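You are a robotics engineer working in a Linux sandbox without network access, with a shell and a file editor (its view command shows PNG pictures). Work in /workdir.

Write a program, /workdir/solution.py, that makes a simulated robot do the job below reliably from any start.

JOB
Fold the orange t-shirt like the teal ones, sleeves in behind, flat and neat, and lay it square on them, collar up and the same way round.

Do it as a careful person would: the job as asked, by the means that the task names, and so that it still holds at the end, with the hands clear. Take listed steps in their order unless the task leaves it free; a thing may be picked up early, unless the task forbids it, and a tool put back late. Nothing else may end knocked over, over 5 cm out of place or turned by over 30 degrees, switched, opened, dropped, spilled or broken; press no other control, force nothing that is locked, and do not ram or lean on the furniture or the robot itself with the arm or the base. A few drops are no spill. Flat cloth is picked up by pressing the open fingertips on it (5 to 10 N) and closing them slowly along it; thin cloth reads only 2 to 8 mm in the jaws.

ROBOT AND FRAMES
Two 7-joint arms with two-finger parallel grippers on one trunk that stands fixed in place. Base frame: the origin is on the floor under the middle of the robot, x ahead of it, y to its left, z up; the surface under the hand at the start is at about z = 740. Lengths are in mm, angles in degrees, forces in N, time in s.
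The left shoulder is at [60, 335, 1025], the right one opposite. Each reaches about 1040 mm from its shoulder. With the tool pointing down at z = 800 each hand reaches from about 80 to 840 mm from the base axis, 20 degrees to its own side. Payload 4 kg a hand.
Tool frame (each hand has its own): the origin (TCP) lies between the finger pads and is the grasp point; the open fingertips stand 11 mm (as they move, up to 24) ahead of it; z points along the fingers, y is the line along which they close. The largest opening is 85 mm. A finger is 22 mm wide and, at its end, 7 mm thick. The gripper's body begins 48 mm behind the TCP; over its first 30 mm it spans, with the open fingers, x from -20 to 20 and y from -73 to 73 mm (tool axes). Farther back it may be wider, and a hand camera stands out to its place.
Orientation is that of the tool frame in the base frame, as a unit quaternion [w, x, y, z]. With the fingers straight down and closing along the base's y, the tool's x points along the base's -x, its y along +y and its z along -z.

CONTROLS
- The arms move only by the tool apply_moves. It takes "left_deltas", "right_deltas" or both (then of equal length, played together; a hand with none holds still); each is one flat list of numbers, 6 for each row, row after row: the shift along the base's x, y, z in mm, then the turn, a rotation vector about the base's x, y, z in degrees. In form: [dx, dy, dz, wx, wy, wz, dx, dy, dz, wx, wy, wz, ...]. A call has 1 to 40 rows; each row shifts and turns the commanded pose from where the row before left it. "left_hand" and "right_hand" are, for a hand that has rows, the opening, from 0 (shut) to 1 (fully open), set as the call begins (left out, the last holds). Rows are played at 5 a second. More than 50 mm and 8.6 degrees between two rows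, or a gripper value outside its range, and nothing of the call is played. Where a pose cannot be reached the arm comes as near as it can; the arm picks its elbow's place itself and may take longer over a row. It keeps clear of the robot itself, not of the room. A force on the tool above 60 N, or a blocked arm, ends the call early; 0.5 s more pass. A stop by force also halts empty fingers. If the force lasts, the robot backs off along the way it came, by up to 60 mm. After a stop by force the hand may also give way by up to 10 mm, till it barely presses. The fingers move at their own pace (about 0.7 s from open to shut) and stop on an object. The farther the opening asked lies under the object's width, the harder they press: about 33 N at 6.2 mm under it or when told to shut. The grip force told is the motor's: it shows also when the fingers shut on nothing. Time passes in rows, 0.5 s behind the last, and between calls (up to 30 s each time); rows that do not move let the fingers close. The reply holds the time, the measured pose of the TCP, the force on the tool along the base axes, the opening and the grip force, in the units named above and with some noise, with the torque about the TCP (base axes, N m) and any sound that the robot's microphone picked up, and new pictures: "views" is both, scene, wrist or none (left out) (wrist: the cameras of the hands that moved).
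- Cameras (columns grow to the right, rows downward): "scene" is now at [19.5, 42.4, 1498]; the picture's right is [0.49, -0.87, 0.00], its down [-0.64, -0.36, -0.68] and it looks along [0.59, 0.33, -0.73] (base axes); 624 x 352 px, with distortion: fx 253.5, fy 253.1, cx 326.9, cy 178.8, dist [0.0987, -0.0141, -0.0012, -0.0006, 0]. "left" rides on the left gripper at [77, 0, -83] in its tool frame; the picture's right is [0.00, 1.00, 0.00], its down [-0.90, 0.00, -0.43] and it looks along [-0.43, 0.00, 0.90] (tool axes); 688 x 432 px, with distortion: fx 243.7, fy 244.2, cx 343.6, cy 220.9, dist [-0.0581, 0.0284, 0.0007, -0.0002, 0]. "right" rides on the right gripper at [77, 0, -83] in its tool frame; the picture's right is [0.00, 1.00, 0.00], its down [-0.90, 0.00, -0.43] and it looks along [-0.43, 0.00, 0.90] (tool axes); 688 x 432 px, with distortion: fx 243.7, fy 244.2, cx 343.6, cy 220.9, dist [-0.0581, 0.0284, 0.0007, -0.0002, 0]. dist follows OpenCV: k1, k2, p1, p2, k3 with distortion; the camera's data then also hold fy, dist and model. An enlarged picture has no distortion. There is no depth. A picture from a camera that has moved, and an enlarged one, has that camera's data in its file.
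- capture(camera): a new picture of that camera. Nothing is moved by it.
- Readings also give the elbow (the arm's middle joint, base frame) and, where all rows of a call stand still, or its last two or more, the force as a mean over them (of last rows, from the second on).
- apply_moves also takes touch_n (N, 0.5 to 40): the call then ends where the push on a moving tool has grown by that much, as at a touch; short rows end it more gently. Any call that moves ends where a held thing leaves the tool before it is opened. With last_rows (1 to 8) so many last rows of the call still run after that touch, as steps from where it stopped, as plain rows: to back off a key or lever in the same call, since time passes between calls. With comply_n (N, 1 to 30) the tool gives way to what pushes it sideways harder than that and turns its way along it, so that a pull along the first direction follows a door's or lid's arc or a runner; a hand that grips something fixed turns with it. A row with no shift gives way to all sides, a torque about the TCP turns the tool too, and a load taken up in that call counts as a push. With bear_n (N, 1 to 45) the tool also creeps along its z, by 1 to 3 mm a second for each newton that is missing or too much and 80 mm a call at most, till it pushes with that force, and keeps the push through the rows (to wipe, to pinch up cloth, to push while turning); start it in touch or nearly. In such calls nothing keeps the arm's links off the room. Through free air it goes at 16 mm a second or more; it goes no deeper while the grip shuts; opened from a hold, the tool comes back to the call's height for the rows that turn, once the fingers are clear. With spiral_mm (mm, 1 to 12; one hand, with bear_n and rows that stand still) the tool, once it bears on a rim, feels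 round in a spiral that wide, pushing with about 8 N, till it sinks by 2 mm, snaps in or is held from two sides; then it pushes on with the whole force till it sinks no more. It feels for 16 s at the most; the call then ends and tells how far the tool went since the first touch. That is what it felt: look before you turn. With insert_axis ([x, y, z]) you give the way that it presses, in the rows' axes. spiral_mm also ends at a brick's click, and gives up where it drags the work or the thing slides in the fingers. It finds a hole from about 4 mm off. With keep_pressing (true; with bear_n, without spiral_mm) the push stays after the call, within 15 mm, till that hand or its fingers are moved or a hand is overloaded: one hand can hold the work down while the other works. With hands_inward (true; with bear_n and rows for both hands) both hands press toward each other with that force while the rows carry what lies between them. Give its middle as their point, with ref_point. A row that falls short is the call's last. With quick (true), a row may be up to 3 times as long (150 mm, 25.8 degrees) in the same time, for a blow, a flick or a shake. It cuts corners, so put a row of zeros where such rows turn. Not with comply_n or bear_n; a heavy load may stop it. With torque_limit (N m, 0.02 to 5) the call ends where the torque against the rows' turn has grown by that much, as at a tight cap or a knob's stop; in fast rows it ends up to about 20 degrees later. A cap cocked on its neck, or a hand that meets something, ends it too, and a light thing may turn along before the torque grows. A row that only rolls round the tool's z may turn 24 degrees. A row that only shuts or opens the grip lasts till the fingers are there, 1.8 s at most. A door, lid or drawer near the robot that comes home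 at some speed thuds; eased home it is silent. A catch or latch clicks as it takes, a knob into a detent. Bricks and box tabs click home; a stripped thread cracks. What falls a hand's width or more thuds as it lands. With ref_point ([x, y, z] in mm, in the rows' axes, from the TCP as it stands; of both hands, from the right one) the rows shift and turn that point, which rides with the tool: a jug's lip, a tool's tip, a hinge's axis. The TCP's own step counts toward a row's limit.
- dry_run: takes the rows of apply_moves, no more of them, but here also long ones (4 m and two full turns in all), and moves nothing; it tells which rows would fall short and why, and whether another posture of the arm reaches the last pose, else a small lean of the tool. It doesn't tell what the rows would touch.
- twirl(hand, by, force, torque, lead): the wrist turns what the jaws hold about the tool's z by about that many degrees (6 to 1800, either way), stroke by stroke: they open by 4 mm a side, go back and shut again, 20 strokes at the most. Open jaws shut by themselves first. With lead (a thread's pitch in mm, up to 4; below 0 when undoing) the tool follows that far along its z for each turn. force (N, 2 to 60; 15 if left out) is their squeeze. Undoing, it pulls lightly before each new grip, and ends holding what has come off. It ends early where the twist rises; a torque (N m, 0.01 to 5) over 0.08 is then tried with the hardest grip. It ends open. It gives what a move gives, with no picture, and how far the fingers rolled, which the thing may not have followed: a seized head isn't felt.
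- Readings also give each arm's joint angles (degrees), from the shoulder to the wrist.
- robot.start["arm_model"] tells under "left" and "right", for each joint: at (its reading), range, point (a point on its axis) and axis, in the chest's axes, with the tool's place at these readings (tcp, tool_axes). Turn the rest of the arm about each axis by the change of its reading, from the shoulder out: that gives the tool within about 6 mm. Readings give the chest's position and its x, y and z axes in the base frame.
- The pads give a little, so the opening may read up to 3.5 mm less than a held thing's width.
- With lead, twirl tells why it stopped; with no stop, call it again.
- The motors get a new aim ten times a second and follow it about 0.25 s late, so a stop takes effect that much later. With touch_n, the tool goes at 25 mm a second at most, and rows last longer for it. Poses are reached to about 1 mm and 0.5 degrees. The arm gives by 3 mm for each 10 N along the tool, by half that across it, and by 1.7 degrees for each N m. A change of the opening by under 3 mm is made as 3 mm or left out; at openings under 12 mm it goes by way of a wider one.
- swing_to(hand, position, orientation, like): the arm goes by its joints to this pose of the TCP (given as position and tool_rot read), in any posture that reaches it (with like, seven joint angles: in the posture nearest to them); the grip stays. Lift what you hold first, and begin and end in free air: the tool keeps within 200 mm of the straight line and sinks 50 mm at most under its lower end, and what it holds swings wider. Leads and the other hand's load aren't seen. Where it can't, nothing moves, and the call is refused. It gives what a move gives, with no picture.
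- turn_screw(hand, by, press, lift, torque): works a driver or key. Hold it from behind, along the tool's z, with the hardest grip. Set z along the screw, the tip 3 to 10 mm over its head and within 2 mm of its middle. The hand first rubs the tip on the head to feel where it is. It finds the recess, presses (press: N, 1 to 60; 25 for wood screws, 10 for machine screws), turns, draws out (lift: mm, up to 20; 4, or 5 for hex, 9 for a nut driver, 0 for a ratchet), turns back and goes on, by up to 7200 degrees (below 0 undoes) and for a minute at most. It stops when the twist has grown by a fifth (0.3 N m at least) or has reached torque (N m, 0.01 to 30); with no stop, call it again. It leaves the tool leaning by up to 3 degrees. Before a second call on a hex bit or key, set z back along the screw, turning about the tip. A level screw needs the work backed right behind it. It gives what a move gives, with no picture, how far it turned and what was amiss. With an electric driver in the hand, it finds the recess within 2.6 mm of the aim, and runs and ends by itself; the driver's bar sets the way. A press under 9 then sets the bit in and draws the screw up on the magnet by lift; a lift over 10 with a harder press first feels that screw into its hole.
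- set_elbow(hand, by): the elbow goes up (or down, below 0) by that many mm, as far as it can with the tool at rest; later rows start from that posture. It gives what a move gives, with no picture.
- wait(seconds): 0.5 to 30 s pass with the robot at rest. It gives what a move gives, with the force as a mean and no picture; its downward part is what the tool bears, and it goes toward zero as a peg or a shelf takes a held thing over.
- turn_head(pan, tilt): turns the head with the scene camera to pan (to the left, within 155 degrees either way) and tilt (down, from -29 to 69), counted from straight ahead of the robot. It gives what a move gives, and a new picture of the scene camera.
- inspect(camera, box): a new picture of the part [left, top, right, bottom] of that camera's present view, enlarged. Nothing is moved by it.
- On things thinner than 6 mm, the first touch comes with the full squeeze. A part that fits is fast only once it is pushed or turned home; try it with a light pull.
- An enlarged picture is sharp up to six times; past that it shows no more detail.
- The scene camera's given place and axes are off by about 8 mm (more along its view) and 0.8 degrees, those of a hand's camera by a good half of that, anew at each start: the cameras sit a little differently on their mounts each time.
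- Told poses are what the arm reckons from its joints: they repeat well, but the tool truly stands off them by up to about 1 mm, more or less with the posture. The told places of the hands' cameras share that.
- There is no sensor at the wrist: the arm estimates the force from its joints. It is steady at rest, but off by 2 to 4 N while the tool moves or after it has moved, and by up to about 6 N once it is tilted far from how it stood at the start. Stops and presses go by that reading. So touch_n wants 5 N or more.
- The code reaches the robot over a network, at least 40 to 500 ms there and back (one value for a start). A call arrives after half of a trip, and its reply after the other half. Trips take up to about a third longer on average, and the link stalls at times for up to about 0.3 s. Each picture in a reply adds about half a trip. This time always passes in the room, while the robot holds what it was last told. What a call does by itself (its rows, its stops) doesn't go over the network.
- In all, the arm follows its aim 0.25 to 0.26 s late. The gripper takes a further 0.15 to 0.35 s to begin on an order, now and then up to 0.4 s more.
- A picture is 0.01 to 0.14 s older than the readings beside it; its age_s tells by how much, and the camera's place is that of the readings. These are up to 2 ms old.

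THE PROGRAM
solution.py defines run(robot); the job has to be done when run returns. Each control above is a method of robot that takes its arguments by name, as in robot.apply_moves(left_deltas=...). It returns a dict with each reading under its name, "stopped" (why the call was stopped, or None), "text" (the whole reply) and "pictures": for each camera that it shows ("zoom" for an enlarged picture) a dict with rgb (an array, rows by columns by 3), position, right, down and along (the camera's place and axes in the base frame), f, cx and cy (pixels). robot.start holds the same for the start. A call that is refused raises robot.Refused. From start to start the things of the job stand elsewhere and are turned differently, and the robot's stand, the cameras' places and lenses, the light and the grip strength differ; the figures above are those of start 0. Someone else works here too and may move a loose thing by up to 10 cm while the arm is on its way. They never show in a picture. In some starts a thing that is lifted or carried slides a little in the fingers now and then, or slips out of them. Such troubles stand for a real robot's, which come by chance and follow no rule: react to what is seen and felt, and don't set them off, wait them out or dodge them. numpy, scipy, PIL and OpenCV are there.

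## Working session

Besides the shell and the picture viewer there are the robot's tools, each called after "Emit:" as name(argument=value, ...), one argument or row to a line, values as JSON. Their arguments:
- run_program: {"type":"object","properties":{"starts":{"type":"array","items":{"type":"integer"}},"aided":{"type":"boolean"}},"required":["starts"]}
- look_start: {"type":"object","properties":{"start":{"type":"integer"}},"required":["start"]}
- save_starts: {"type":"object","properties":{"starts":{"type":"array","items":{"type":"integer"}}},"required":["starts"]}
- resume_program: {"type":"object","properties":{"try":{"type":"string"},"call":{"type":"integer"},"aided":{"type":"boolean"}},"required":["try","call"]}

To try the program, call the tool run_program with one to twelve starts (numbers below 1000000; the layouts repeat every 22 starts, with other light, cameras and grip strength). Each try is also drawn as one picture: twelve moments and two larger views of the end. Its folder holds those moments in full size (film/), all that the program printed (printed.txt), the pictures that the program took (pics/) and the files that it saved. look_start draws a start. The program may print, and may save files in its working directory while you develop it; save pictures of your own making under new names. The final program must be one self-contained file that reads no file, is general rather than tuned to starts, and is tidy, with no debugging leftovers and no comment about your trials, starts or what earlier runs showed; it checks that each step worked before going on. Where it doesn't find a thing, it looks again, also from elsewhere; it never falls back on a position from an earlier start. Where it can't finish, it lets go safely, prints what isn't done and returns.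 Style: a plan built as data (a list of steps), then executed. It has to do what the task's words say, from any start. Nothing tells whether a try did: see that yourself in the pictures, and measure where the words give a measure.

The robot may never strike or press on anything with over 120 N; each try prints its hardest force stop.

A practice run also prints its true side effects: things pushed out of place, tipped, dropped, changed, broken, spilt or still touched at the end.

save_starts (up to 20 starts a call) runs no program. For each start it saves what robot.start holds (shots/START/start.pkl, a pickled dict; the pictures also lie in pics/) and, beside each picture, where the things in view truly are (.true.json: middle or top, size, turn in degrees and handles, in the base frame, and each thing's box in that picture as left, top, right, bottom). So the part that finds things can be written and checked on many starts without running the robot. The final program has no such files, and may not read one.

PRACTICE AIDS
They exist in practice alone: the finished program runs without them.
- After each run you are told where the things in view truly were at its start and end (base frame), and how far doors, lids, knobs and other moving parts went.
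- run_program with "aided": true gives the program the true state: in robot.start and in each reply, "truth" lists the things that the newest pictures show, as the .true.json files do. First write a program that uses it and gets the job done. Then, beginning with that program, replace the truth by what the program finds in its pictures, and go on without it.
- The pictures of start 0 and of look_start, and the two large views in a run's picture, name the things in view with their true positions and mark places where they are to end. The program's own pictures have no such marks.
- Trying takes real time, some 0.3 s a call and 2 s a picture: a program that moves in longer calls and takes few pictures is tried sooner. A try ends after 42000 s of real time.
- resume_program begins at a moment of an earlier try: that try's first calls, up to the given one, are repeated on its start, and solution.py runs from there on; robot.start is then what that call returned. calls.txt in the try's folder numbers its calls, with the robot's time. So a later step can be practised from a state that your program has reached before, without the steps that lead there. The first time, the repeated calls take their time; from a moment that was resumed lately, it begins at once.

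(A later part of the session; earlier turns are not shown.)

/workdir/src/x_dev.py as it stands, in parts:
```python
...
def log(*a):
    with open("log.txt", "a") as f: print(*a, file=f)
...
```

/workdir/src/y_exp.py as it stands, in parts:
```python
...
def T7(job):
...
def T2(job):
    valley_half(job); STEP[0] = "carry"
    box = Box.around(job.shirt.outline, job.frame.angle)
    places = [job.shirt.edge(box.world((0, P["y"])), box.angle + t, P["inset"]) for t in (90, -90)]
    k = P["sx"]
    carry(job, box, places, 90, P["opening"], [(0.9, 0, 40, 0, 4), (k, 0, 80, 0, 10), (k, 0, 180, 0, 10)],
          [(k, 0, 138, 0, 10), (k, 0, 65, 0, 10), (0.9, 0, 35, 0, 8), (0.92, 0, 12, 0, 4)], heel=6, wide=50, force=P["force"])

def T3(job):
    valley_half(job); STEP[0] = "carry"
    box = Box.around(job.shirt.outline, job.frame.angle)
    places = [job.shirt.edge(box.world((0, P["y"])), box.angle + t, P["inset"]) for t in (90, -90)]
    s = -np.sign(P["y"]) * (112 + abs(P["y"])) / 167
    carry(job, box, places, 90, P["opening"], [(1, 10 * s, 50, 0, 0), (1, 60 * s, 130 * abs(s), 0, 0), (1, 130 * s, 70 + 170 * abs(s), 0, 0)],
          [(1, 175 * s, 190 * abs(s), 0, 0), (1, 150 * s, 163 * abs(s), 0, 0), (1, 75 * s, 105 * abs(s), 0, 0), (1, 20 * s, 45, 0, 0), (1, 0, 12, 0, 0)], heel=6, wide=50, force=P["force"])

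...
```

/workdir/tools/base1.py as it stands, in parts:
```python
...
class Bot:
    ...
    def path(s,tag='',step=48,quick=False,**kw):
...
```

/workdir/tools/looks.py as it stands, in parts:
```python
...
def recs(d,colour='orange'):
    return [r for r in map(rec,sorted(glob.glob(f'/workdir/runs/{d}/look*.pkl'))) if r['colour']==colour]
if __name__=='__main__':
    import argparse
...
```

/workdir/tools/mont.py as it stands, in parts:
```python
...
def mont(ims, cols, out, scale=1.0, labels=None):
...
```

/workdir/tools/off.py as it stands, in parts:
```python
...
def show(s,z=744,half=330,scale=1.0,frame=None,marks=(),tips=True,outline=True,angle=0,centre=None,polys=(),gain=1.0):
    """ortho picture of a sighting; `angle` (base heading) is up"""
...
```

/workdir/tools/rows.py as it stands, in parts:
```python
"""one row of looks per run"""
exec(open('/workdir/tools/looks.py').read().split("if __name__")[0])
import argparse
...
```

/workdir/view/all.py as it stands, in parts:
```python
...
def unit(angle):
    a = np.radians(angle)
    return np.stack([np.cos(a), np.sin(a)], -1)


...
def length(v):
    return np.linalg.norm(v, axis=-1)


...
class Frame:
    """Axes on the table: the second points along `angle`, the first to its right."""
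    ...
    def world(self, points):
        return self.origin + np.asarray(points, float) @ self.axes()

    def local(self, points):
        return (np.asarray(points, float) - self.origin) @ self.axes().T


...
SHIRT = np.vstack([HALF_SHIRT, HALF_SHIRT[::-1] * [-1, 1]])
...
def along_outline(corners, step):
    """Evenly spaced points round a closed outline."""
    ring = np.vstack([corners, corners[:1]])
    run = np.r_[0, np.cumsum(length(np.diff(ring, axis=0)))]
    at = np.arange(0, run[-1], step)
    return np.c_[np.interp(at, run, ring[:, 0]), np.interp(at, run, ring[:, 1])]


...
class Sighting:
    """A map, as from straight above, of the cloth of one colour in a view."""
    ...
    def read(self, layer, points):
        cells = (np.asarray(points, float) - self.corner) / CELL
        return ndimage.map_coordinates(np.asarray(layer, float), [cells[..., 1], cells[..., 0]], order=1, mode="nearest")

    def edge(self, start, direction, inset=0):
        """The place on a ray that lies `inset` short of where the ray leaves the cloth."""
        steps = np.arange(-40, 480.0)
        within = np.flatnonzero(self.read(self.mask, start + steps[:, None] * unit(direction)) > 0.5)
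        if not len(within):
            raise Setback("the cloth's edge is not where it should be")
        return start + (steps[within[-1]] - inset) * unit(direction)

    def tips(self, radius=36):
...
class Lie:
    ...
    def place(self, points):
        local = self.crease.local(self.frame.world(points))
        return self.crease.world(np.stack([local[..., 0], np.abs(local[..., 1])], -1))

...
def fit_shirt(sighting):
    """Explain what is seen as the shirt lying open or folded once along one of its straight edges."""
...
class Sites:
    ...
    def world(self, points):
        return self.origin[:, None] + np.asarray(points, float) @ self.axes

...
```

View /workdir/view/a.png

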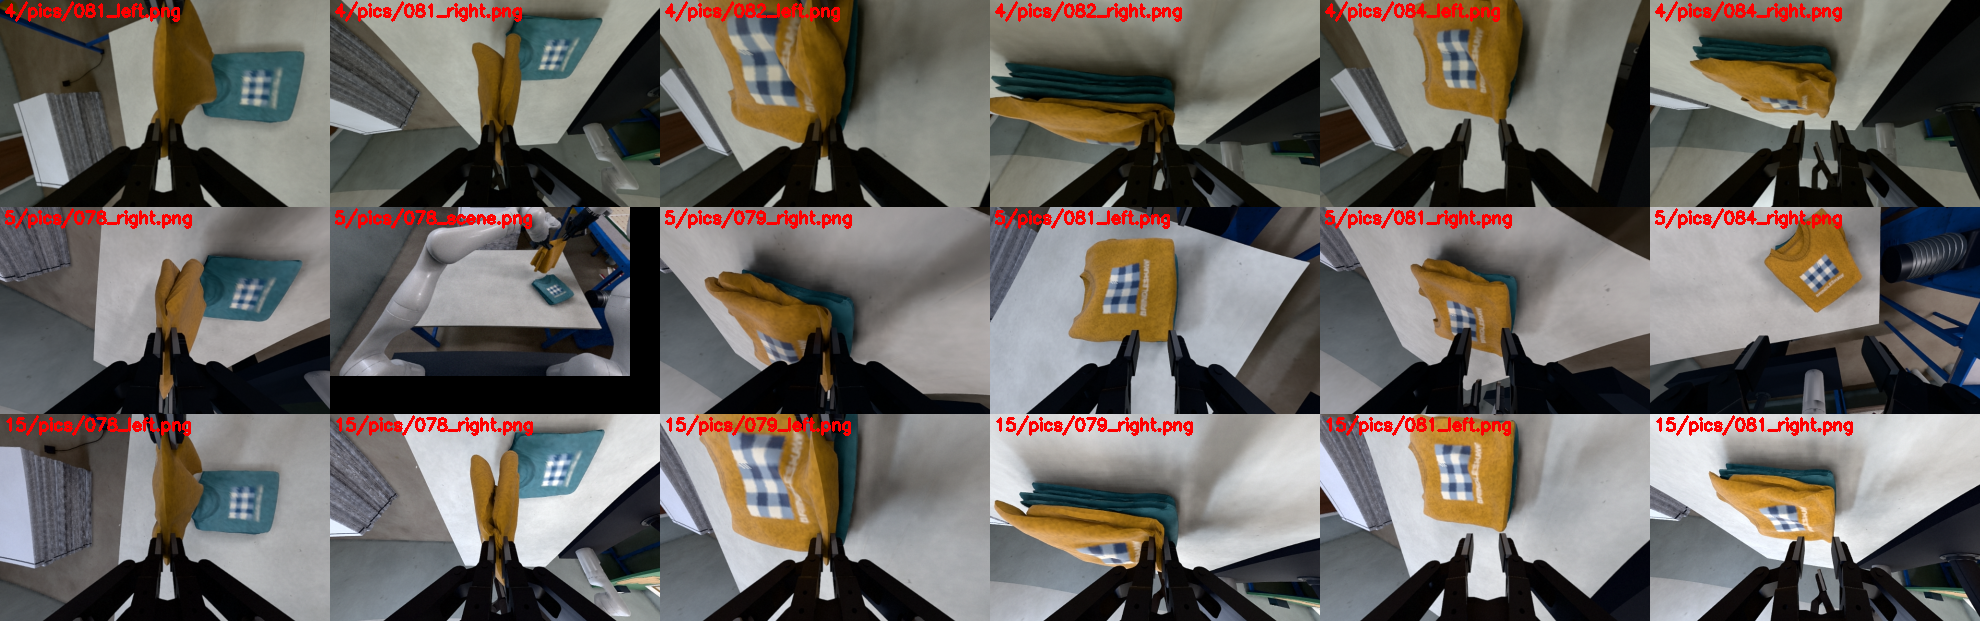

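View /workdir/runs/014_start15/film.png

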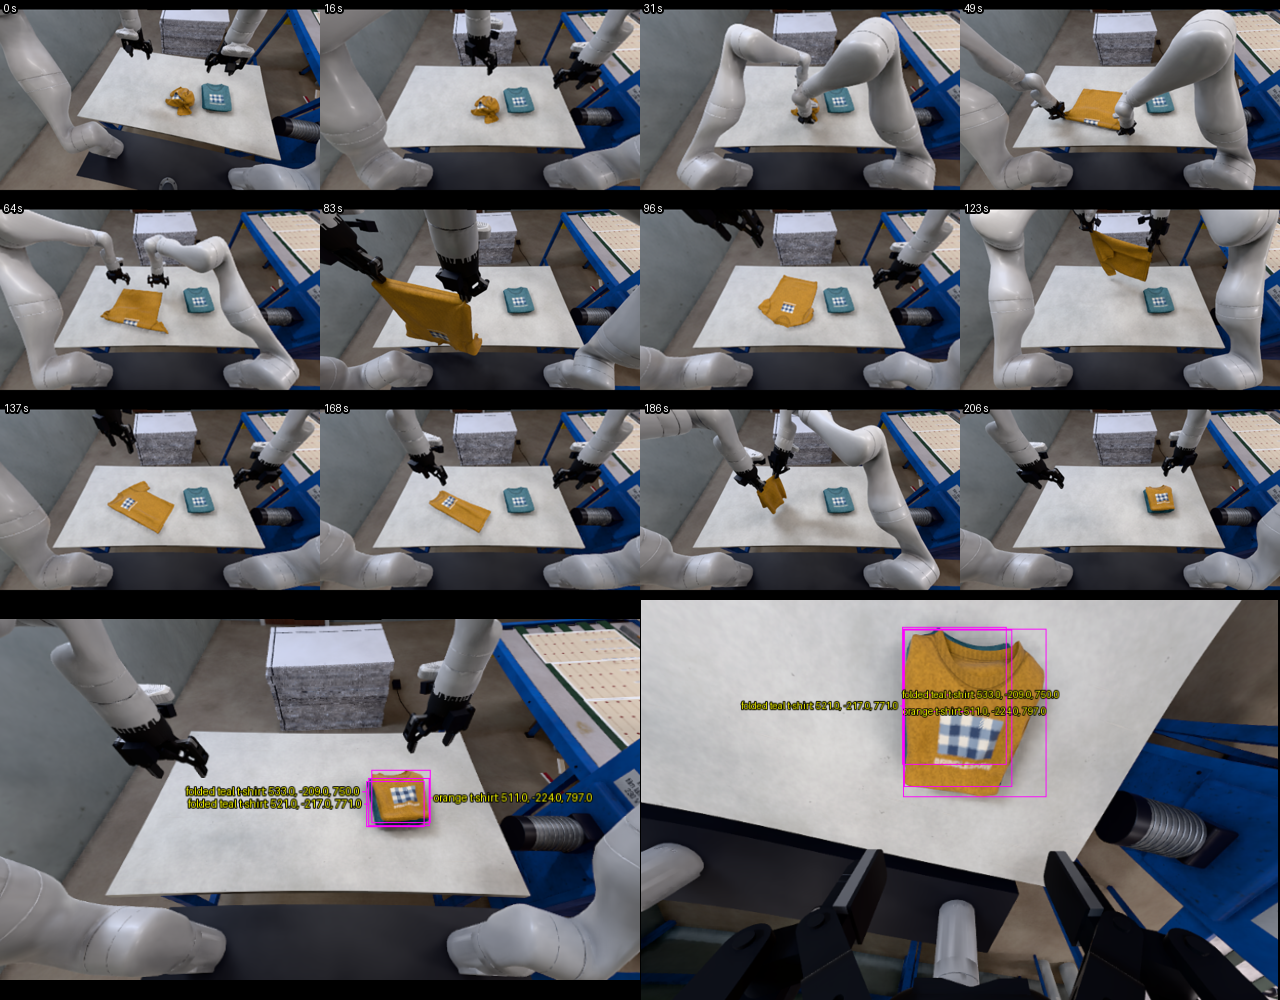

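```bash
cd /workdir
cat > tools/strips.py <<'E'
exec(open('/workdir/tools/looks.py').read().split("if __name__")[0])
for d in sorted((os.path.basename(p) for p in glob.glob(f'/workdir/runs/{sys.argv[1]}_*')),key=lambda d:int(d.split('start')[1])):
    out=[]
    for r in recs(d):
        t=r['truth']
        if r['step'] in('hem','first') and t: out.append(f"{r['step']} h{t['top_z']-740:.0f}")
        if r['step']=='second':
            s=Sighting(r['zview'],'orange',r['near']); F=Frame(np.array(r['frame'][0]),r['frame'][1])
            try: w=[[int(F.local(s.edge(F.world((0,y)),F.angle+a))[0]) for a in (90,-90)] for y in (25,210,375)]
            except Setback: w=None
            out.append(f"strip {w} "+(f"h{t['top_z']-740:.0f} corners {F.local(np.array(t['own_corners'])[:,:2]).round().astype(int).tolist()}" if t else ''))
    print(d.split('start')[1],*out,[l.split(']',1)[1].split()[0] for l in open(f'/workdir/runs/{d}/log.txt') if l.startswith('CHECK')])
E
python3 tools/strips.py 014 | tr -d "'" | sed 's/, /,/g'; cat > /tmp/f.py <<'E'
exec(open('/workdir/tools/looks.py').read().split("if __name__")[0])
ims=[]
for d in ('014_start2','014_start10'):
  for r in recs(d)[1:3]:
    s=Sighting(r['zview'],'orange',r['near']); l=fit_shirt(s); print(l.misfit)
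    ims.append(show(s,half=300,scale=1.3,polys=[l.place(along_outline(SHIRT,10))]))
mont(ims,4,'view/a.png')
E
python3 /tmp/f.py; grep -h drift runs/014_*/log.txt | sort | uniq -c | tr -s ' \n' ' '; grep -A1 "mv1 bear" runs/014_start6/log.txt | cut -c1-150 | sed -n 7,8p
```

```text
2 hem h30 [137,147,108]
4 hem h25 first h19 strip [[-76,95],[-80,96],[-77,100]] h31 corners [[-11,3],[32,8],[-19,334],[65,336]] [141,13,11,8]
5 hem h30 first h22 strip [[-83,90],[-85,95],[-89,96]] h24 corners [[-19,5],[44,14],[-35,351],[59,342]] [150,14,9,14]
6 hem h30 first h35 strip [[-78,91],[-82,80],[-78,98]] h43 corners [[-25,-2],[57,28],[-19,334],[7,338]] [141,19,35,23]
8 hem h33 first h25 strip [[-70,85],[-74,90],[-79,96]] h27 corners [[3,10],[16,2],[-26,350],[71,351]] [141,11,14,9]
10 hem h46 hem h31 first h24 strip [[-68,71],[-61,86],[-47,105]] h50 corners [[11,8],[-8,15],[81,332],[-25,349]] [118,86,24,9,20]
12 hem h28 first h44 strip [[-55,86],[-59,91],[-57,94]] h49 corners [[-9,13],[-10,51],[87,306],[-14,313]] [165,12,40,18]
13 hem h44 first h22 strip [[-74,91],[-80,96],[-83,100]] h25 corners [[1,8],[39,1],[-36,332],[46,347]] [139,24,17,10]
15 hem h39 first h23 strip [[-76,93],[-69,84],[-61,86]] h28 corners [[-21,2],[28,1],[26,327],[54,313]] [145,15,11,8]
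17 hem h38 first h22 strip [[-77,87],[-77,86],[-78,93]] h27 corners [[-16,7],[20,6],[-33,353],[71,343]] [136,19,13,8]
19 hem h30 first h21 strip [[-68,74],[-66,85],[-60,101]] h41 corners [[10,1],[-6,9],[87,337],[-50,343]] [144,16,9,15]
21 hem h25 first h20 strip [[-44,99],[-46,98],[-38,106]] h40 corners [[25,10],[-9,17],[57,344],[-15,350]] [148,16,12,26]
1.3176957702777947
0.246159420297626
0.9448073070914664
0.35160838397091215
 5 drift [ 0. -4.] 0.0 20 drift [-4. 0.] 0.0 1 drift [-4. 4.] 0.0 1 drift [-4. -4.] 0.0 1 drift [-8. 0.] 0.0 30 drift [0. 0.] 0.0 3 drift [0. 4.] 0.0 1 pile drift [-4. 0.] 0.0 4 pile drift [0. 0.] 0.0 1 pile drift [4. 4.] 0.0 #39 [2461s t=109.5] mv1 bear_n l:[358,138,2,-29,0,0] F[1,2,7] w3.5 j3=-23 r:[703,-44,2,151,0,1] F[-2,-1,7] w2.0 j3=-21 
#40 [2555s t=112.6] mv10 l:[466,152,342,-75,0,0] F[0,1,-2] w3.5 j3=-52 r:[572,-230,340,105,0,0] F[-1,2,2] w2.0 j3=-17 
```

View /workdir/view/a.png

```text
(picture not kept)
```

```bash
cd /workdir && for k in 10 4; do grep -v -e LOOK -e capture -e inspect runs/014_start$k/log.txt | sed -n '/== open/,/== hem/p' | sed -n '2p;8,12p' | cut -c1-150 | sed 's/\[[0-9]*s t=/[/'; done; for k in 2 4 5 6 8 10 12 13 15 17 19 21; do echo -n "$k: "; grep "mv1 bear" runs/014_start$k/log.txt | grep -o ' w[0-9.]*' | tr -d '\n'; grep "CHECK \[.*1\]" runs/014_start$k/log.txt | sed 's/CHECK//' | tr -d '\n'; echo; done; cat > /tmp/f.py <<'E'
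exec(open('/workdir/tools/looks.py').read().split("if __name__")[0])
ims=[]
for k in (10,4,8):
    r=recs(f'014_start{k}')[0]; s=Sighting(r['zview'],'orange',r['near'])
    t=max(itertools.combinations(s.tips(), 2), key=lambda p: length(p[0].place - p[1].place))
    ims.append(show(s,half=150,scale=2.2,marks=[x.place+17*unit(x.inward) for x in t]))
for p in sorted(glob.glob('runs/014_start10/pics/*scene.png'))[3:5]: ims.append(cv2.imread(p)[:330,150:480])
mont(ims,5,'view/a.png')
E
python3 /tmp/f.py
```

```text
site Frame(origin=array([375.,   0.]), angle=0.0) 0 0.5688888888888889
#13 [28.1] mv1 bear_n l:[635,-53,3,-1,0,0] F[-4,-2,7] w3.6 j3=3 r:[437,-47,3,-41,6,-5] F[1,0,7] w4.0 j3=25 
#14 [32.3] mv10 l:[589,62,371,51,4,-4] F[2,-2,0] w3.2 j3=6 r:[450,-106,370,11,0,0] F[0,2,-2] w4.0 j3=18 
#15 [34.9] mv30 touch_n l:[614,89,371,51,4,-4] F[0,0,2] w3.2 j3=6 r:[426,-134,371,10,0,0] F[0,2,1] w4.0 j3=18 stopped in row 9 (left hand): the
#16 [38.5] mv10 l:[784,144,375,90,28,-4] F[0,-2,3] w3.2 j3=14 r:[784,-145,376,50,28,4] F[0,2,-1] w3.6 j3=11 
#17 [43.2] mv15 l:[375,145,7,91,0,0] F[1,0,3] w3.2 j3=9 r:[376,-144,6,50,0,0] F[0,1,1] w3.6 j3=7 
site Frame(origin=array([330.3, 220.1]), angle=-15.0) 0 0.44444444444444436
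#15 [38.7] mv1 bear_n l:[570,181,3,36,-3,-3] F[2,2,6] w3.1 j3=28 r:[405,68,2,-7,0,0] F[-1,-1,7] w3.6 j3=-3 
#16 [41.8] mv9 l:[581,210,369,56,0,0] F[1,2,-1] w3.1 j3=40 r:[458,30,371,12,0,0] F[-1,-1,2] w3.6 j3=-8 
#17 [47.4] mv30 touch_n l:[648,304,369,56,0,0] F[2,0,-2] w3.1 j3=36 r:[391,-65,372,12,0,0] F[2,2,2] w3.6 j3=-9 stopped in row 25 (right hand): 
#18 [50.6] mv8 l:[784,330,375,77,24,0] F[2,0,-2] w3.1 j3=38 r:[668,-103,376,32,12,8] F[0,2,1] w3.6 j3=-9 
#19 [54.2] mv15 l:[387,435,7,76,0,0] F[1,0,0] w3.1 j3=27 r:[273,5,7,32,0,0] F[0,2,5] w3.6 j3=-6 
2:  w4.8 w4.4 w3.0 w4.1 w3.7 w3.3 w5.2 w3.3
4:  w3.1 w3.6 w3.6 w2.0 w2.8 w5.3 w3.9 w3.6 w7.3 w5.9 [-1] 11 1001 [  3.2 302.8] [-1, 1] 8 1108 [  4. 308.]
5:  w3.2 w2.8 w4.4 w5.2 w4.0 w5.6 w3.6 w2.4 w6.8 w6.4 [] 14 963 [  5.4 297.1] [-1] 9 1019 [  5.1 304.4] [-1, 1] 14 1109 [  1.  308.6]
6:  w3.3 w4.0 w2.4 w4.8 w3.5 w2.0 w3.5 w3.5 [-1] 35 825 [ 18.  287.7] [-1, 1] 23 788 [ 14.5 298.9]
8:  w4.3 w4.1 w3.6 w3.6 w3.2 w3.6 w3.2 w3.6 [-1] 14 984 [  5.7 302.9] [-1, 1] 9 1145 [  2.9 308.4]
10:  w3.6 w4.0 w4.3 w4.7 w4.0 w6.1 w3.6 w4.7 w4.0 w3.6 w3.2 w5.8 w3.6 w7.2 [1] 9 0 None [-1, 1] 20 0 None
12:  w4.0 w3.5 w6.5 w3.5 w4.5 w2.5 w4.0 w2.0 w2.0 w4.0 w0.0 w6.8 [1] 40 0 None [-1, 1] 18 0 None
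13:  w5.3 w3.3 w3.5 w4.8 w4.0 w3.5 w3.5 w3.5 [-1] 17 973 [ 11.7 297.2] [-1, 1] 10 1000 [  7.4 305.2]
15:  w4.1 w4.1 w4.3 w5.2 w4.1 w4.1 w4.9 w3.5 w7.2 w6.4 [-1] 11 1009 [  8.8 304.9] [-1, 1] 8 1076 [ 10.  308.1]
17:  w3.6 w3.6 w5.5 w4.3 w3.6 w4.1 w4.1 w4.1 w5.3 w6.0 [-1] 13 953 [ 10.7 302.4] [-1, 1] 8 1079 [ 10. 308.]
19:  w3.7 w4.1 w5.1 w3.7 w4.1 w4.4 w3.7 w3.1 w1.7 w2.0 w4.4 w6.5 [] 144 400 [  5.7 284.1] [1] 9 0 None [-1, 1] 15 0 None
21:  w4.0 w4.4 w4.4 w4.4 w3.6 w4.4 w4.4 w4.0 w2.8 w6.0 w8.4 w5.6 [] 148 381 [  5.5 281.1] [1] 12 0 None [-1, 1] 26 0 None
```

View /workdir/view/a.png

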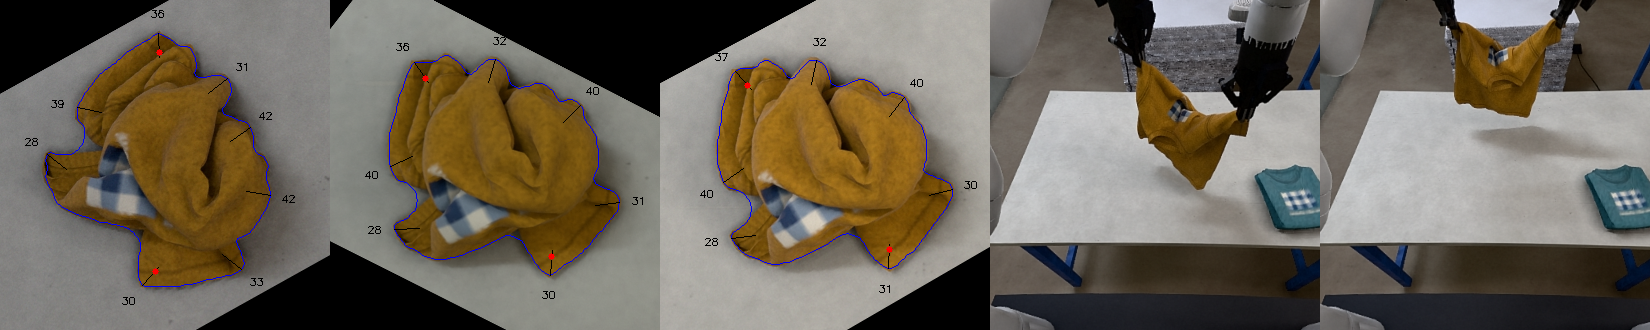

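```bash
cd /workdir && wc -l src/*.py && cat src/a_head.py src/b_vision.py
```

```text
   81 src/a_head.py
  178 src/b_vision.py
  199 src/c_shirt.py
  304 src/d_arms.py
   66 src/e_plan.py
   97 src/f_job.py
  143 src/g_steps.py
   52 src/x_dev.py
  144 src/y_exp.py
 1264 total
"""Spread a crumpled t-shirt, fold it like those on the pile and lay it on them.

Lengths are in mm, angles in degrees, forces in N, all in the base frame.
"""
import contextlib
import itertools
from dataclasses import dataclass, field, replace

import cv2
import numpy as np
from scipy import ndimage, optimize
from scipy.spatial.transform import Rotation

TABLE_Z = 740.0
HANDS = ("left", "right")
SIDE = {"left": 1, "right": -1}
OTHER = {"left": "right", "right": "left"}


class Setback(Exception):
    """A step did not work; the plan may go back and try again."""


# ---------------------------------------------------------------- plane geometry

def unit(angle):
    a = np.radians(angle)
    return np.stack([np.cos(a), np.sin(a)], -1)


def heading(v):
    v = np.asarray(v, float)
    return np.degrees(np.arctan2(v[..., 1], v[..., 0]))


def wrap(angle, period=360):
    return (angle + period / 2) % period - period / 2


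def length(v):
    return np.linalg.norm(v, axis=-1)


@dataclass
class Frame:
    """Axes on the table: the second points along `angle`, the first to its right."""
    origin: np.ndarray
    angle: float

    def axes(self):
        return unit([self.angle - 90, self.angle])

    def world(self, points):
        return self.origin + np.asarray(points, float) @ self.axes()

    def local(self, points):
        return (np.asarray(points, float) - self.origin) @ self.axes().T


@dataclass
class Box(Frame):
    """A rectangle about its middle."""
    size: np.ndarray

    @staticmethod
    def around(points, angle=None):
        if angle is None:
            angle = cv2.minAreaRect(np.float32(points))[2]
        frame = Frame(np.zeros(2), angle)
        low, high = frame.local(points).min(0), frame.local(points).max(0)
        return Box(frame.world((low + high) / 2), angle, high - low)

    def corners(self):
        return self.world(np.array([[-1, -1], [1, -1], [1, 1], [-1, 1]]) * self.size / 2)

    def outside(self, points):
        """How far points lie outside; below zero within."""
        over = np.abs(self.local(points)) - self.size / 2
        return length(np.maximum(over, 0)) + np.minimum(over.max(-1), 0)


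# ---------------------------------------------------------------- pictures

def disc(radius):
    size = 2 * max(int(round(radius)), 1) + 1
    return cv2.getStructuringElement(cv2.MORPH_ELLIPSE, (size, size))


def morph(mask, operation, radius):
    return cv2.morphologyEx(mask.astype(np.uint8), operation, disc(radius)) > 0


def largest(mask):
    """The largest patch of a mask, with its holes filled."""
    outlines, _ = cv2.findContours(mask.astype(np.uint8), cv2.RETR_EXTERNAL, cv2.CHAIN_APPROX_NONE)
    patch = np.zeros(mask.shape, np.uint8)
    if outlines:
        cv2.drawContours(patch, [max(outlines, key=cv2.contourArea)], -1, 1, -1)
    return patch > 0


def rim(mask):
    """The outline of a mask's largest patch, as (column, row) points."""
    outlines, _ = cv2.findContours(mask.astype(np.uint8), cv2.RETR_EXTERNAL, cv2.CHAIN_APPROX_NONE)
    return max(outlines, key=cv2.contourArea)[:, 0].astype(float) if outlines else np.zeros((0, 2))


class View:
    """A picture with its camera's place, corrected for how the camera sits on its mount."""

    def __init__(self, camera, picture, mount):
        self.camera, self.picture = camera, picture
        self.rgb = np.ascontiguousarray(picture["rgb"], np.uint8)
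        self.focal = np.array([picture["f"], picture.get("fy", picture["f"])], float)
        self.centre = np.array([picture["cx"], picture["cy"]], float)
        self.dist = np.array(picture.get("dist", np.zeros(5)), float)
        self.mount(mount)

    def mount(self, offset):
        told = np.array([self.picture[k] for k in ("right", "down", "along")], float)
        self.position = np.array(self.picture["position"], float) + offset[:3] @ told
        self.axes = Rotation.from_rotvec(offset[3:], degrees=True).as_matrix() @ told

    def distort(self, flat):
        k1, k2, p1, p2, k3 = self.dist
        x, y = flat[..., 0], flat[..., 1]
        r2 = np.minimum(x * x + y * y, 4.0)
        gain = 1 + r2 * (k1 + r2 * (k2 + r2 * k3))
        return np.stack([x * gain + 2 * p1 * x * y + p2 * (r2 + 2 * x * x),
                         y * gain + 2 * p2 * x * y + p1 * (r2 + 2 * y * y)], -1)

    def project(self, xy, z):
        seen = (np.asarray(xy) - self.position[:2]) @ self.axes[:, :2].T
        seen = seen + (np.asarray(z)[..., None] - self.position[2]) * self.axes[:, 2]
        flat = np.clip(seen[..., :2] / np.maximum(seen[..., 2:], 1e-3), -5, 5)
        return self.distort(flat) * self.focal + self.centre

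    def bearings(self, pixels):
        """Sight lines through pixels, in the camera's axes."""
        aim = (np.asarray(pixels, float) - self.centre) / self.focal
        flat = aim.copy()
        for _ in range(8):
            flat += aim - self.distort(flat)
        return np.concatenate([flat, np.ones_like(flat[..., :1])], -1)

    def meet(self, bearings, z):
        rays = bearings @ self.axes
        return self.position[:2] + rays[..., :2] * (z - self.position[2]) / np.minimum(rays[..., 2:], -0.02)

    def locate(self, pixels, z):
        return self.meet(self.bearings(pixels), z)

    def sample(self, image, xy, z):
        """An image of this view's size, read at a grid of places at height z."""
        pixels = np.float32(self.project(xy, z))
        return cv2.remap(np.float32(image), pixels[..., 0], pixels[..., 1], cv2.INTER_LINEAR)

    def clear(self):
        """The pixels that the camera's own open fingers don't hide."""
        rows, columns = np.indices(self.rgb.shape[:2])
        if self.camera == "scene":
            return rows >= 0
        x, y = np.abs(columns - self.centre[0]) / self.focal[0], (rows - self.centre[1]) / self.focal[1]
        bright = self.rgb.max(2)
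        dark = morph(bright < 0.3 * np.percentile(bright, 95), cv2.MORPH_OPEN, self.focal[0] / 80)
        return ~(morph(dark & (y > 0.12) & (x < 0.45 + 1.6 * y), cv2.MORPH_DILATE, self.focal[0] / 22) | (y > 0.6))

    def colours(self):
        """Masks of the orange cloth, the teal cloth, the blue of the chest print and the bare table."""
        rgb = cv2.GaussianBlur(self.rgb, (0, 0), 0.6).astype(np.float32)
        few = rgb[::4, ::4].reshape(-1, 3)
        pale = few[few.min(1) > 0.65 * few.max(1)]
        white = np.full(3, 200.0)
        if len(pale) > 200:
            white = np.median(pale[pale[:, 1] >= np.percentile(pale[:, 1], 75)], 0) + 1
        rgb *= white.mean() / white
        hue, saturation, value = cv2.split(cv2.cvtColor(rgb / 255, cv2.COLOR_RGB2HSV))
        lit = value > 0.06
        return {"orange": lit & (hue > 20) & (hue < 56) & (saturation > 0.47),
                "teal": lit & (hue > 160) & (hue < 202) & (saturation > 0.27),
                "blue": lit & (hue > 202) & (hue < 250) & (saturation > 0.2),
                "bare": (value > 0.4 * white.mean() / 255) & (saturation < 0.2)}


def hull(mask):
    filled = np.zeros(mask.shape, np.uint8)
    if mask.any():
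        cv2.fillConvexPoly(filled, cv2.convexHull(np.argwhere(mask)[:, ::-1].astype(np.int32)), 1)
    return filled > 0


def table_outline(view):
    """The table top: the smooth, bright area that has the shirts on it."""
    grey = cv2.GaussianBlur(view.rgb.min(2).astype(np.float32), (0, 0), 1.0)
    slope = np.hypot(*np.gradient(np.log(grey + 10)))
    colours = view.colours()
    cloth = morph(colours["orange"] | colours["teal"], cv2.MORPH_OPEN, 2)
    plain = (slope < 0.03) & (grey > 0.45 * np.percentile(grey, 95))
    labels, _ = ndimage.label(morph(plain, cv2.MORPH_OPEN, 3))
    patches = [labels == k for k in 1 + np.flatnonzero(np.bincount(labels.ravel())[1:] > 6000)]
    patches = [patch for patch in patches if (hull(patch) & cloth).sum() > 300]
    if not patches:
        return None
    top = morph(max(patches, key=lambda patch: grey[patch].mean()), cv2.MORPH_DILATE, 2)
    table = Box.around(view.locate(rim(top), TABLE_Z))
    return table if table.size.min() > 450 and table.size.max() < 2500 else None


def table_edge_points(view, table, span):
    """Sight lines to the table's four edges near where they are expected, and each one's side."""
    grey, clear = view.rgb.min(2), view.clear()
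    steps = np.arange(-span - 10, span + 10.1)
    bearings, sides = [], []
    for side in range(4):
        edge = Frame(table.origin, table.angle + 90 * side)
        half, away = table.size[side % 2] / 2, table.size[1 - side % 2] / 2
        stations = np.arange(25 - half, half - 25, 20)
        places = edge.world(np.stack(np.meshgrid(stations, away + steps, indexing="ij"), -1))
        profile = view.sample(grey, places, TABLE_Z)
        fall = -ndimage.gaussian_filter1d(profile, 2.0, axis=1, order=1)
        at = 10 + fall[:, 10:-10].argmax(1)
        rows = np.arange(len(at))
        inner, outer = profile[rows, at - 9], profile[rows, at + 9]
        good = (view.sample(clear, places, TABLE_Z).min(1) > 0.99) & (outer < 0.8 * inner)
        good &= (inner > 0.5 * np.percentile(grey, 95)) & (np.abs(profile[:, 0] - inner) < 0.15 * inner)
        bearings.append(view.bearings(view.project(places[rows, at][good], TABLE_Z)))
        sides.append(np.full(good.sum(), side))
    return np.concatenate(bearings), np.concatenate(sides)


def calibrate(views, table):
    """Fit the table's rectangle and the cameras' mounts so that all views agree on its edges."""
    cameras = ("scene",) + HANDS
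    spread = np.array([[6, 6, 10, 0.6, 0.6, 0.6]] + 2 * [[3, 3, 5, 0.35, 0.35, 0.35]])
    mounts = np.zeros((3, 6))

    def unpack(x):
        for view in views:
            view.mount(x[5:].reshape(3, 6)[cameras.index(view.camera)])
        return Box(x[:2], x[2], x[3:5]), x[5:].reshape(3, 6)

    def misfit(x, edges):
        box, offsets = unpack(x)
        parts = [(offsets / spread).ravel()]
        for view, (bearings, sides) in zip(views, edges):
            points = view.meet(bearings, TABLE_Z)
            off = ((points - box.origin) * unit(box.angle + 90 * sides)).sum(1) - box.size[1 - sides % 2] / 2
            off *= 500 / np.hypot(length(points - view.position[:2]), view.position[2] - TABLE_Z)
            parts.append(0.5 * np.sign(off) * np.sqrt(np.log1p((off / 1.5) ** 2)))
        return np.concatenate(parts)

    for span in (40, 10):
        edges = [table_edge_points(view, table, span) for view in views]
        x = np.r_[table.origin, table.angle, table.size, mounts.ravel()]
        scale = np.r_[5, 5, 0.5, 5, 5, spread.ravel()]
        table, mounts = unpack(optimize.least_squares(misfit, x, x_scale=scale, args=(edges,), max_nfev=30).x)
    return table, dict(zip(cameras, mounts))
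```

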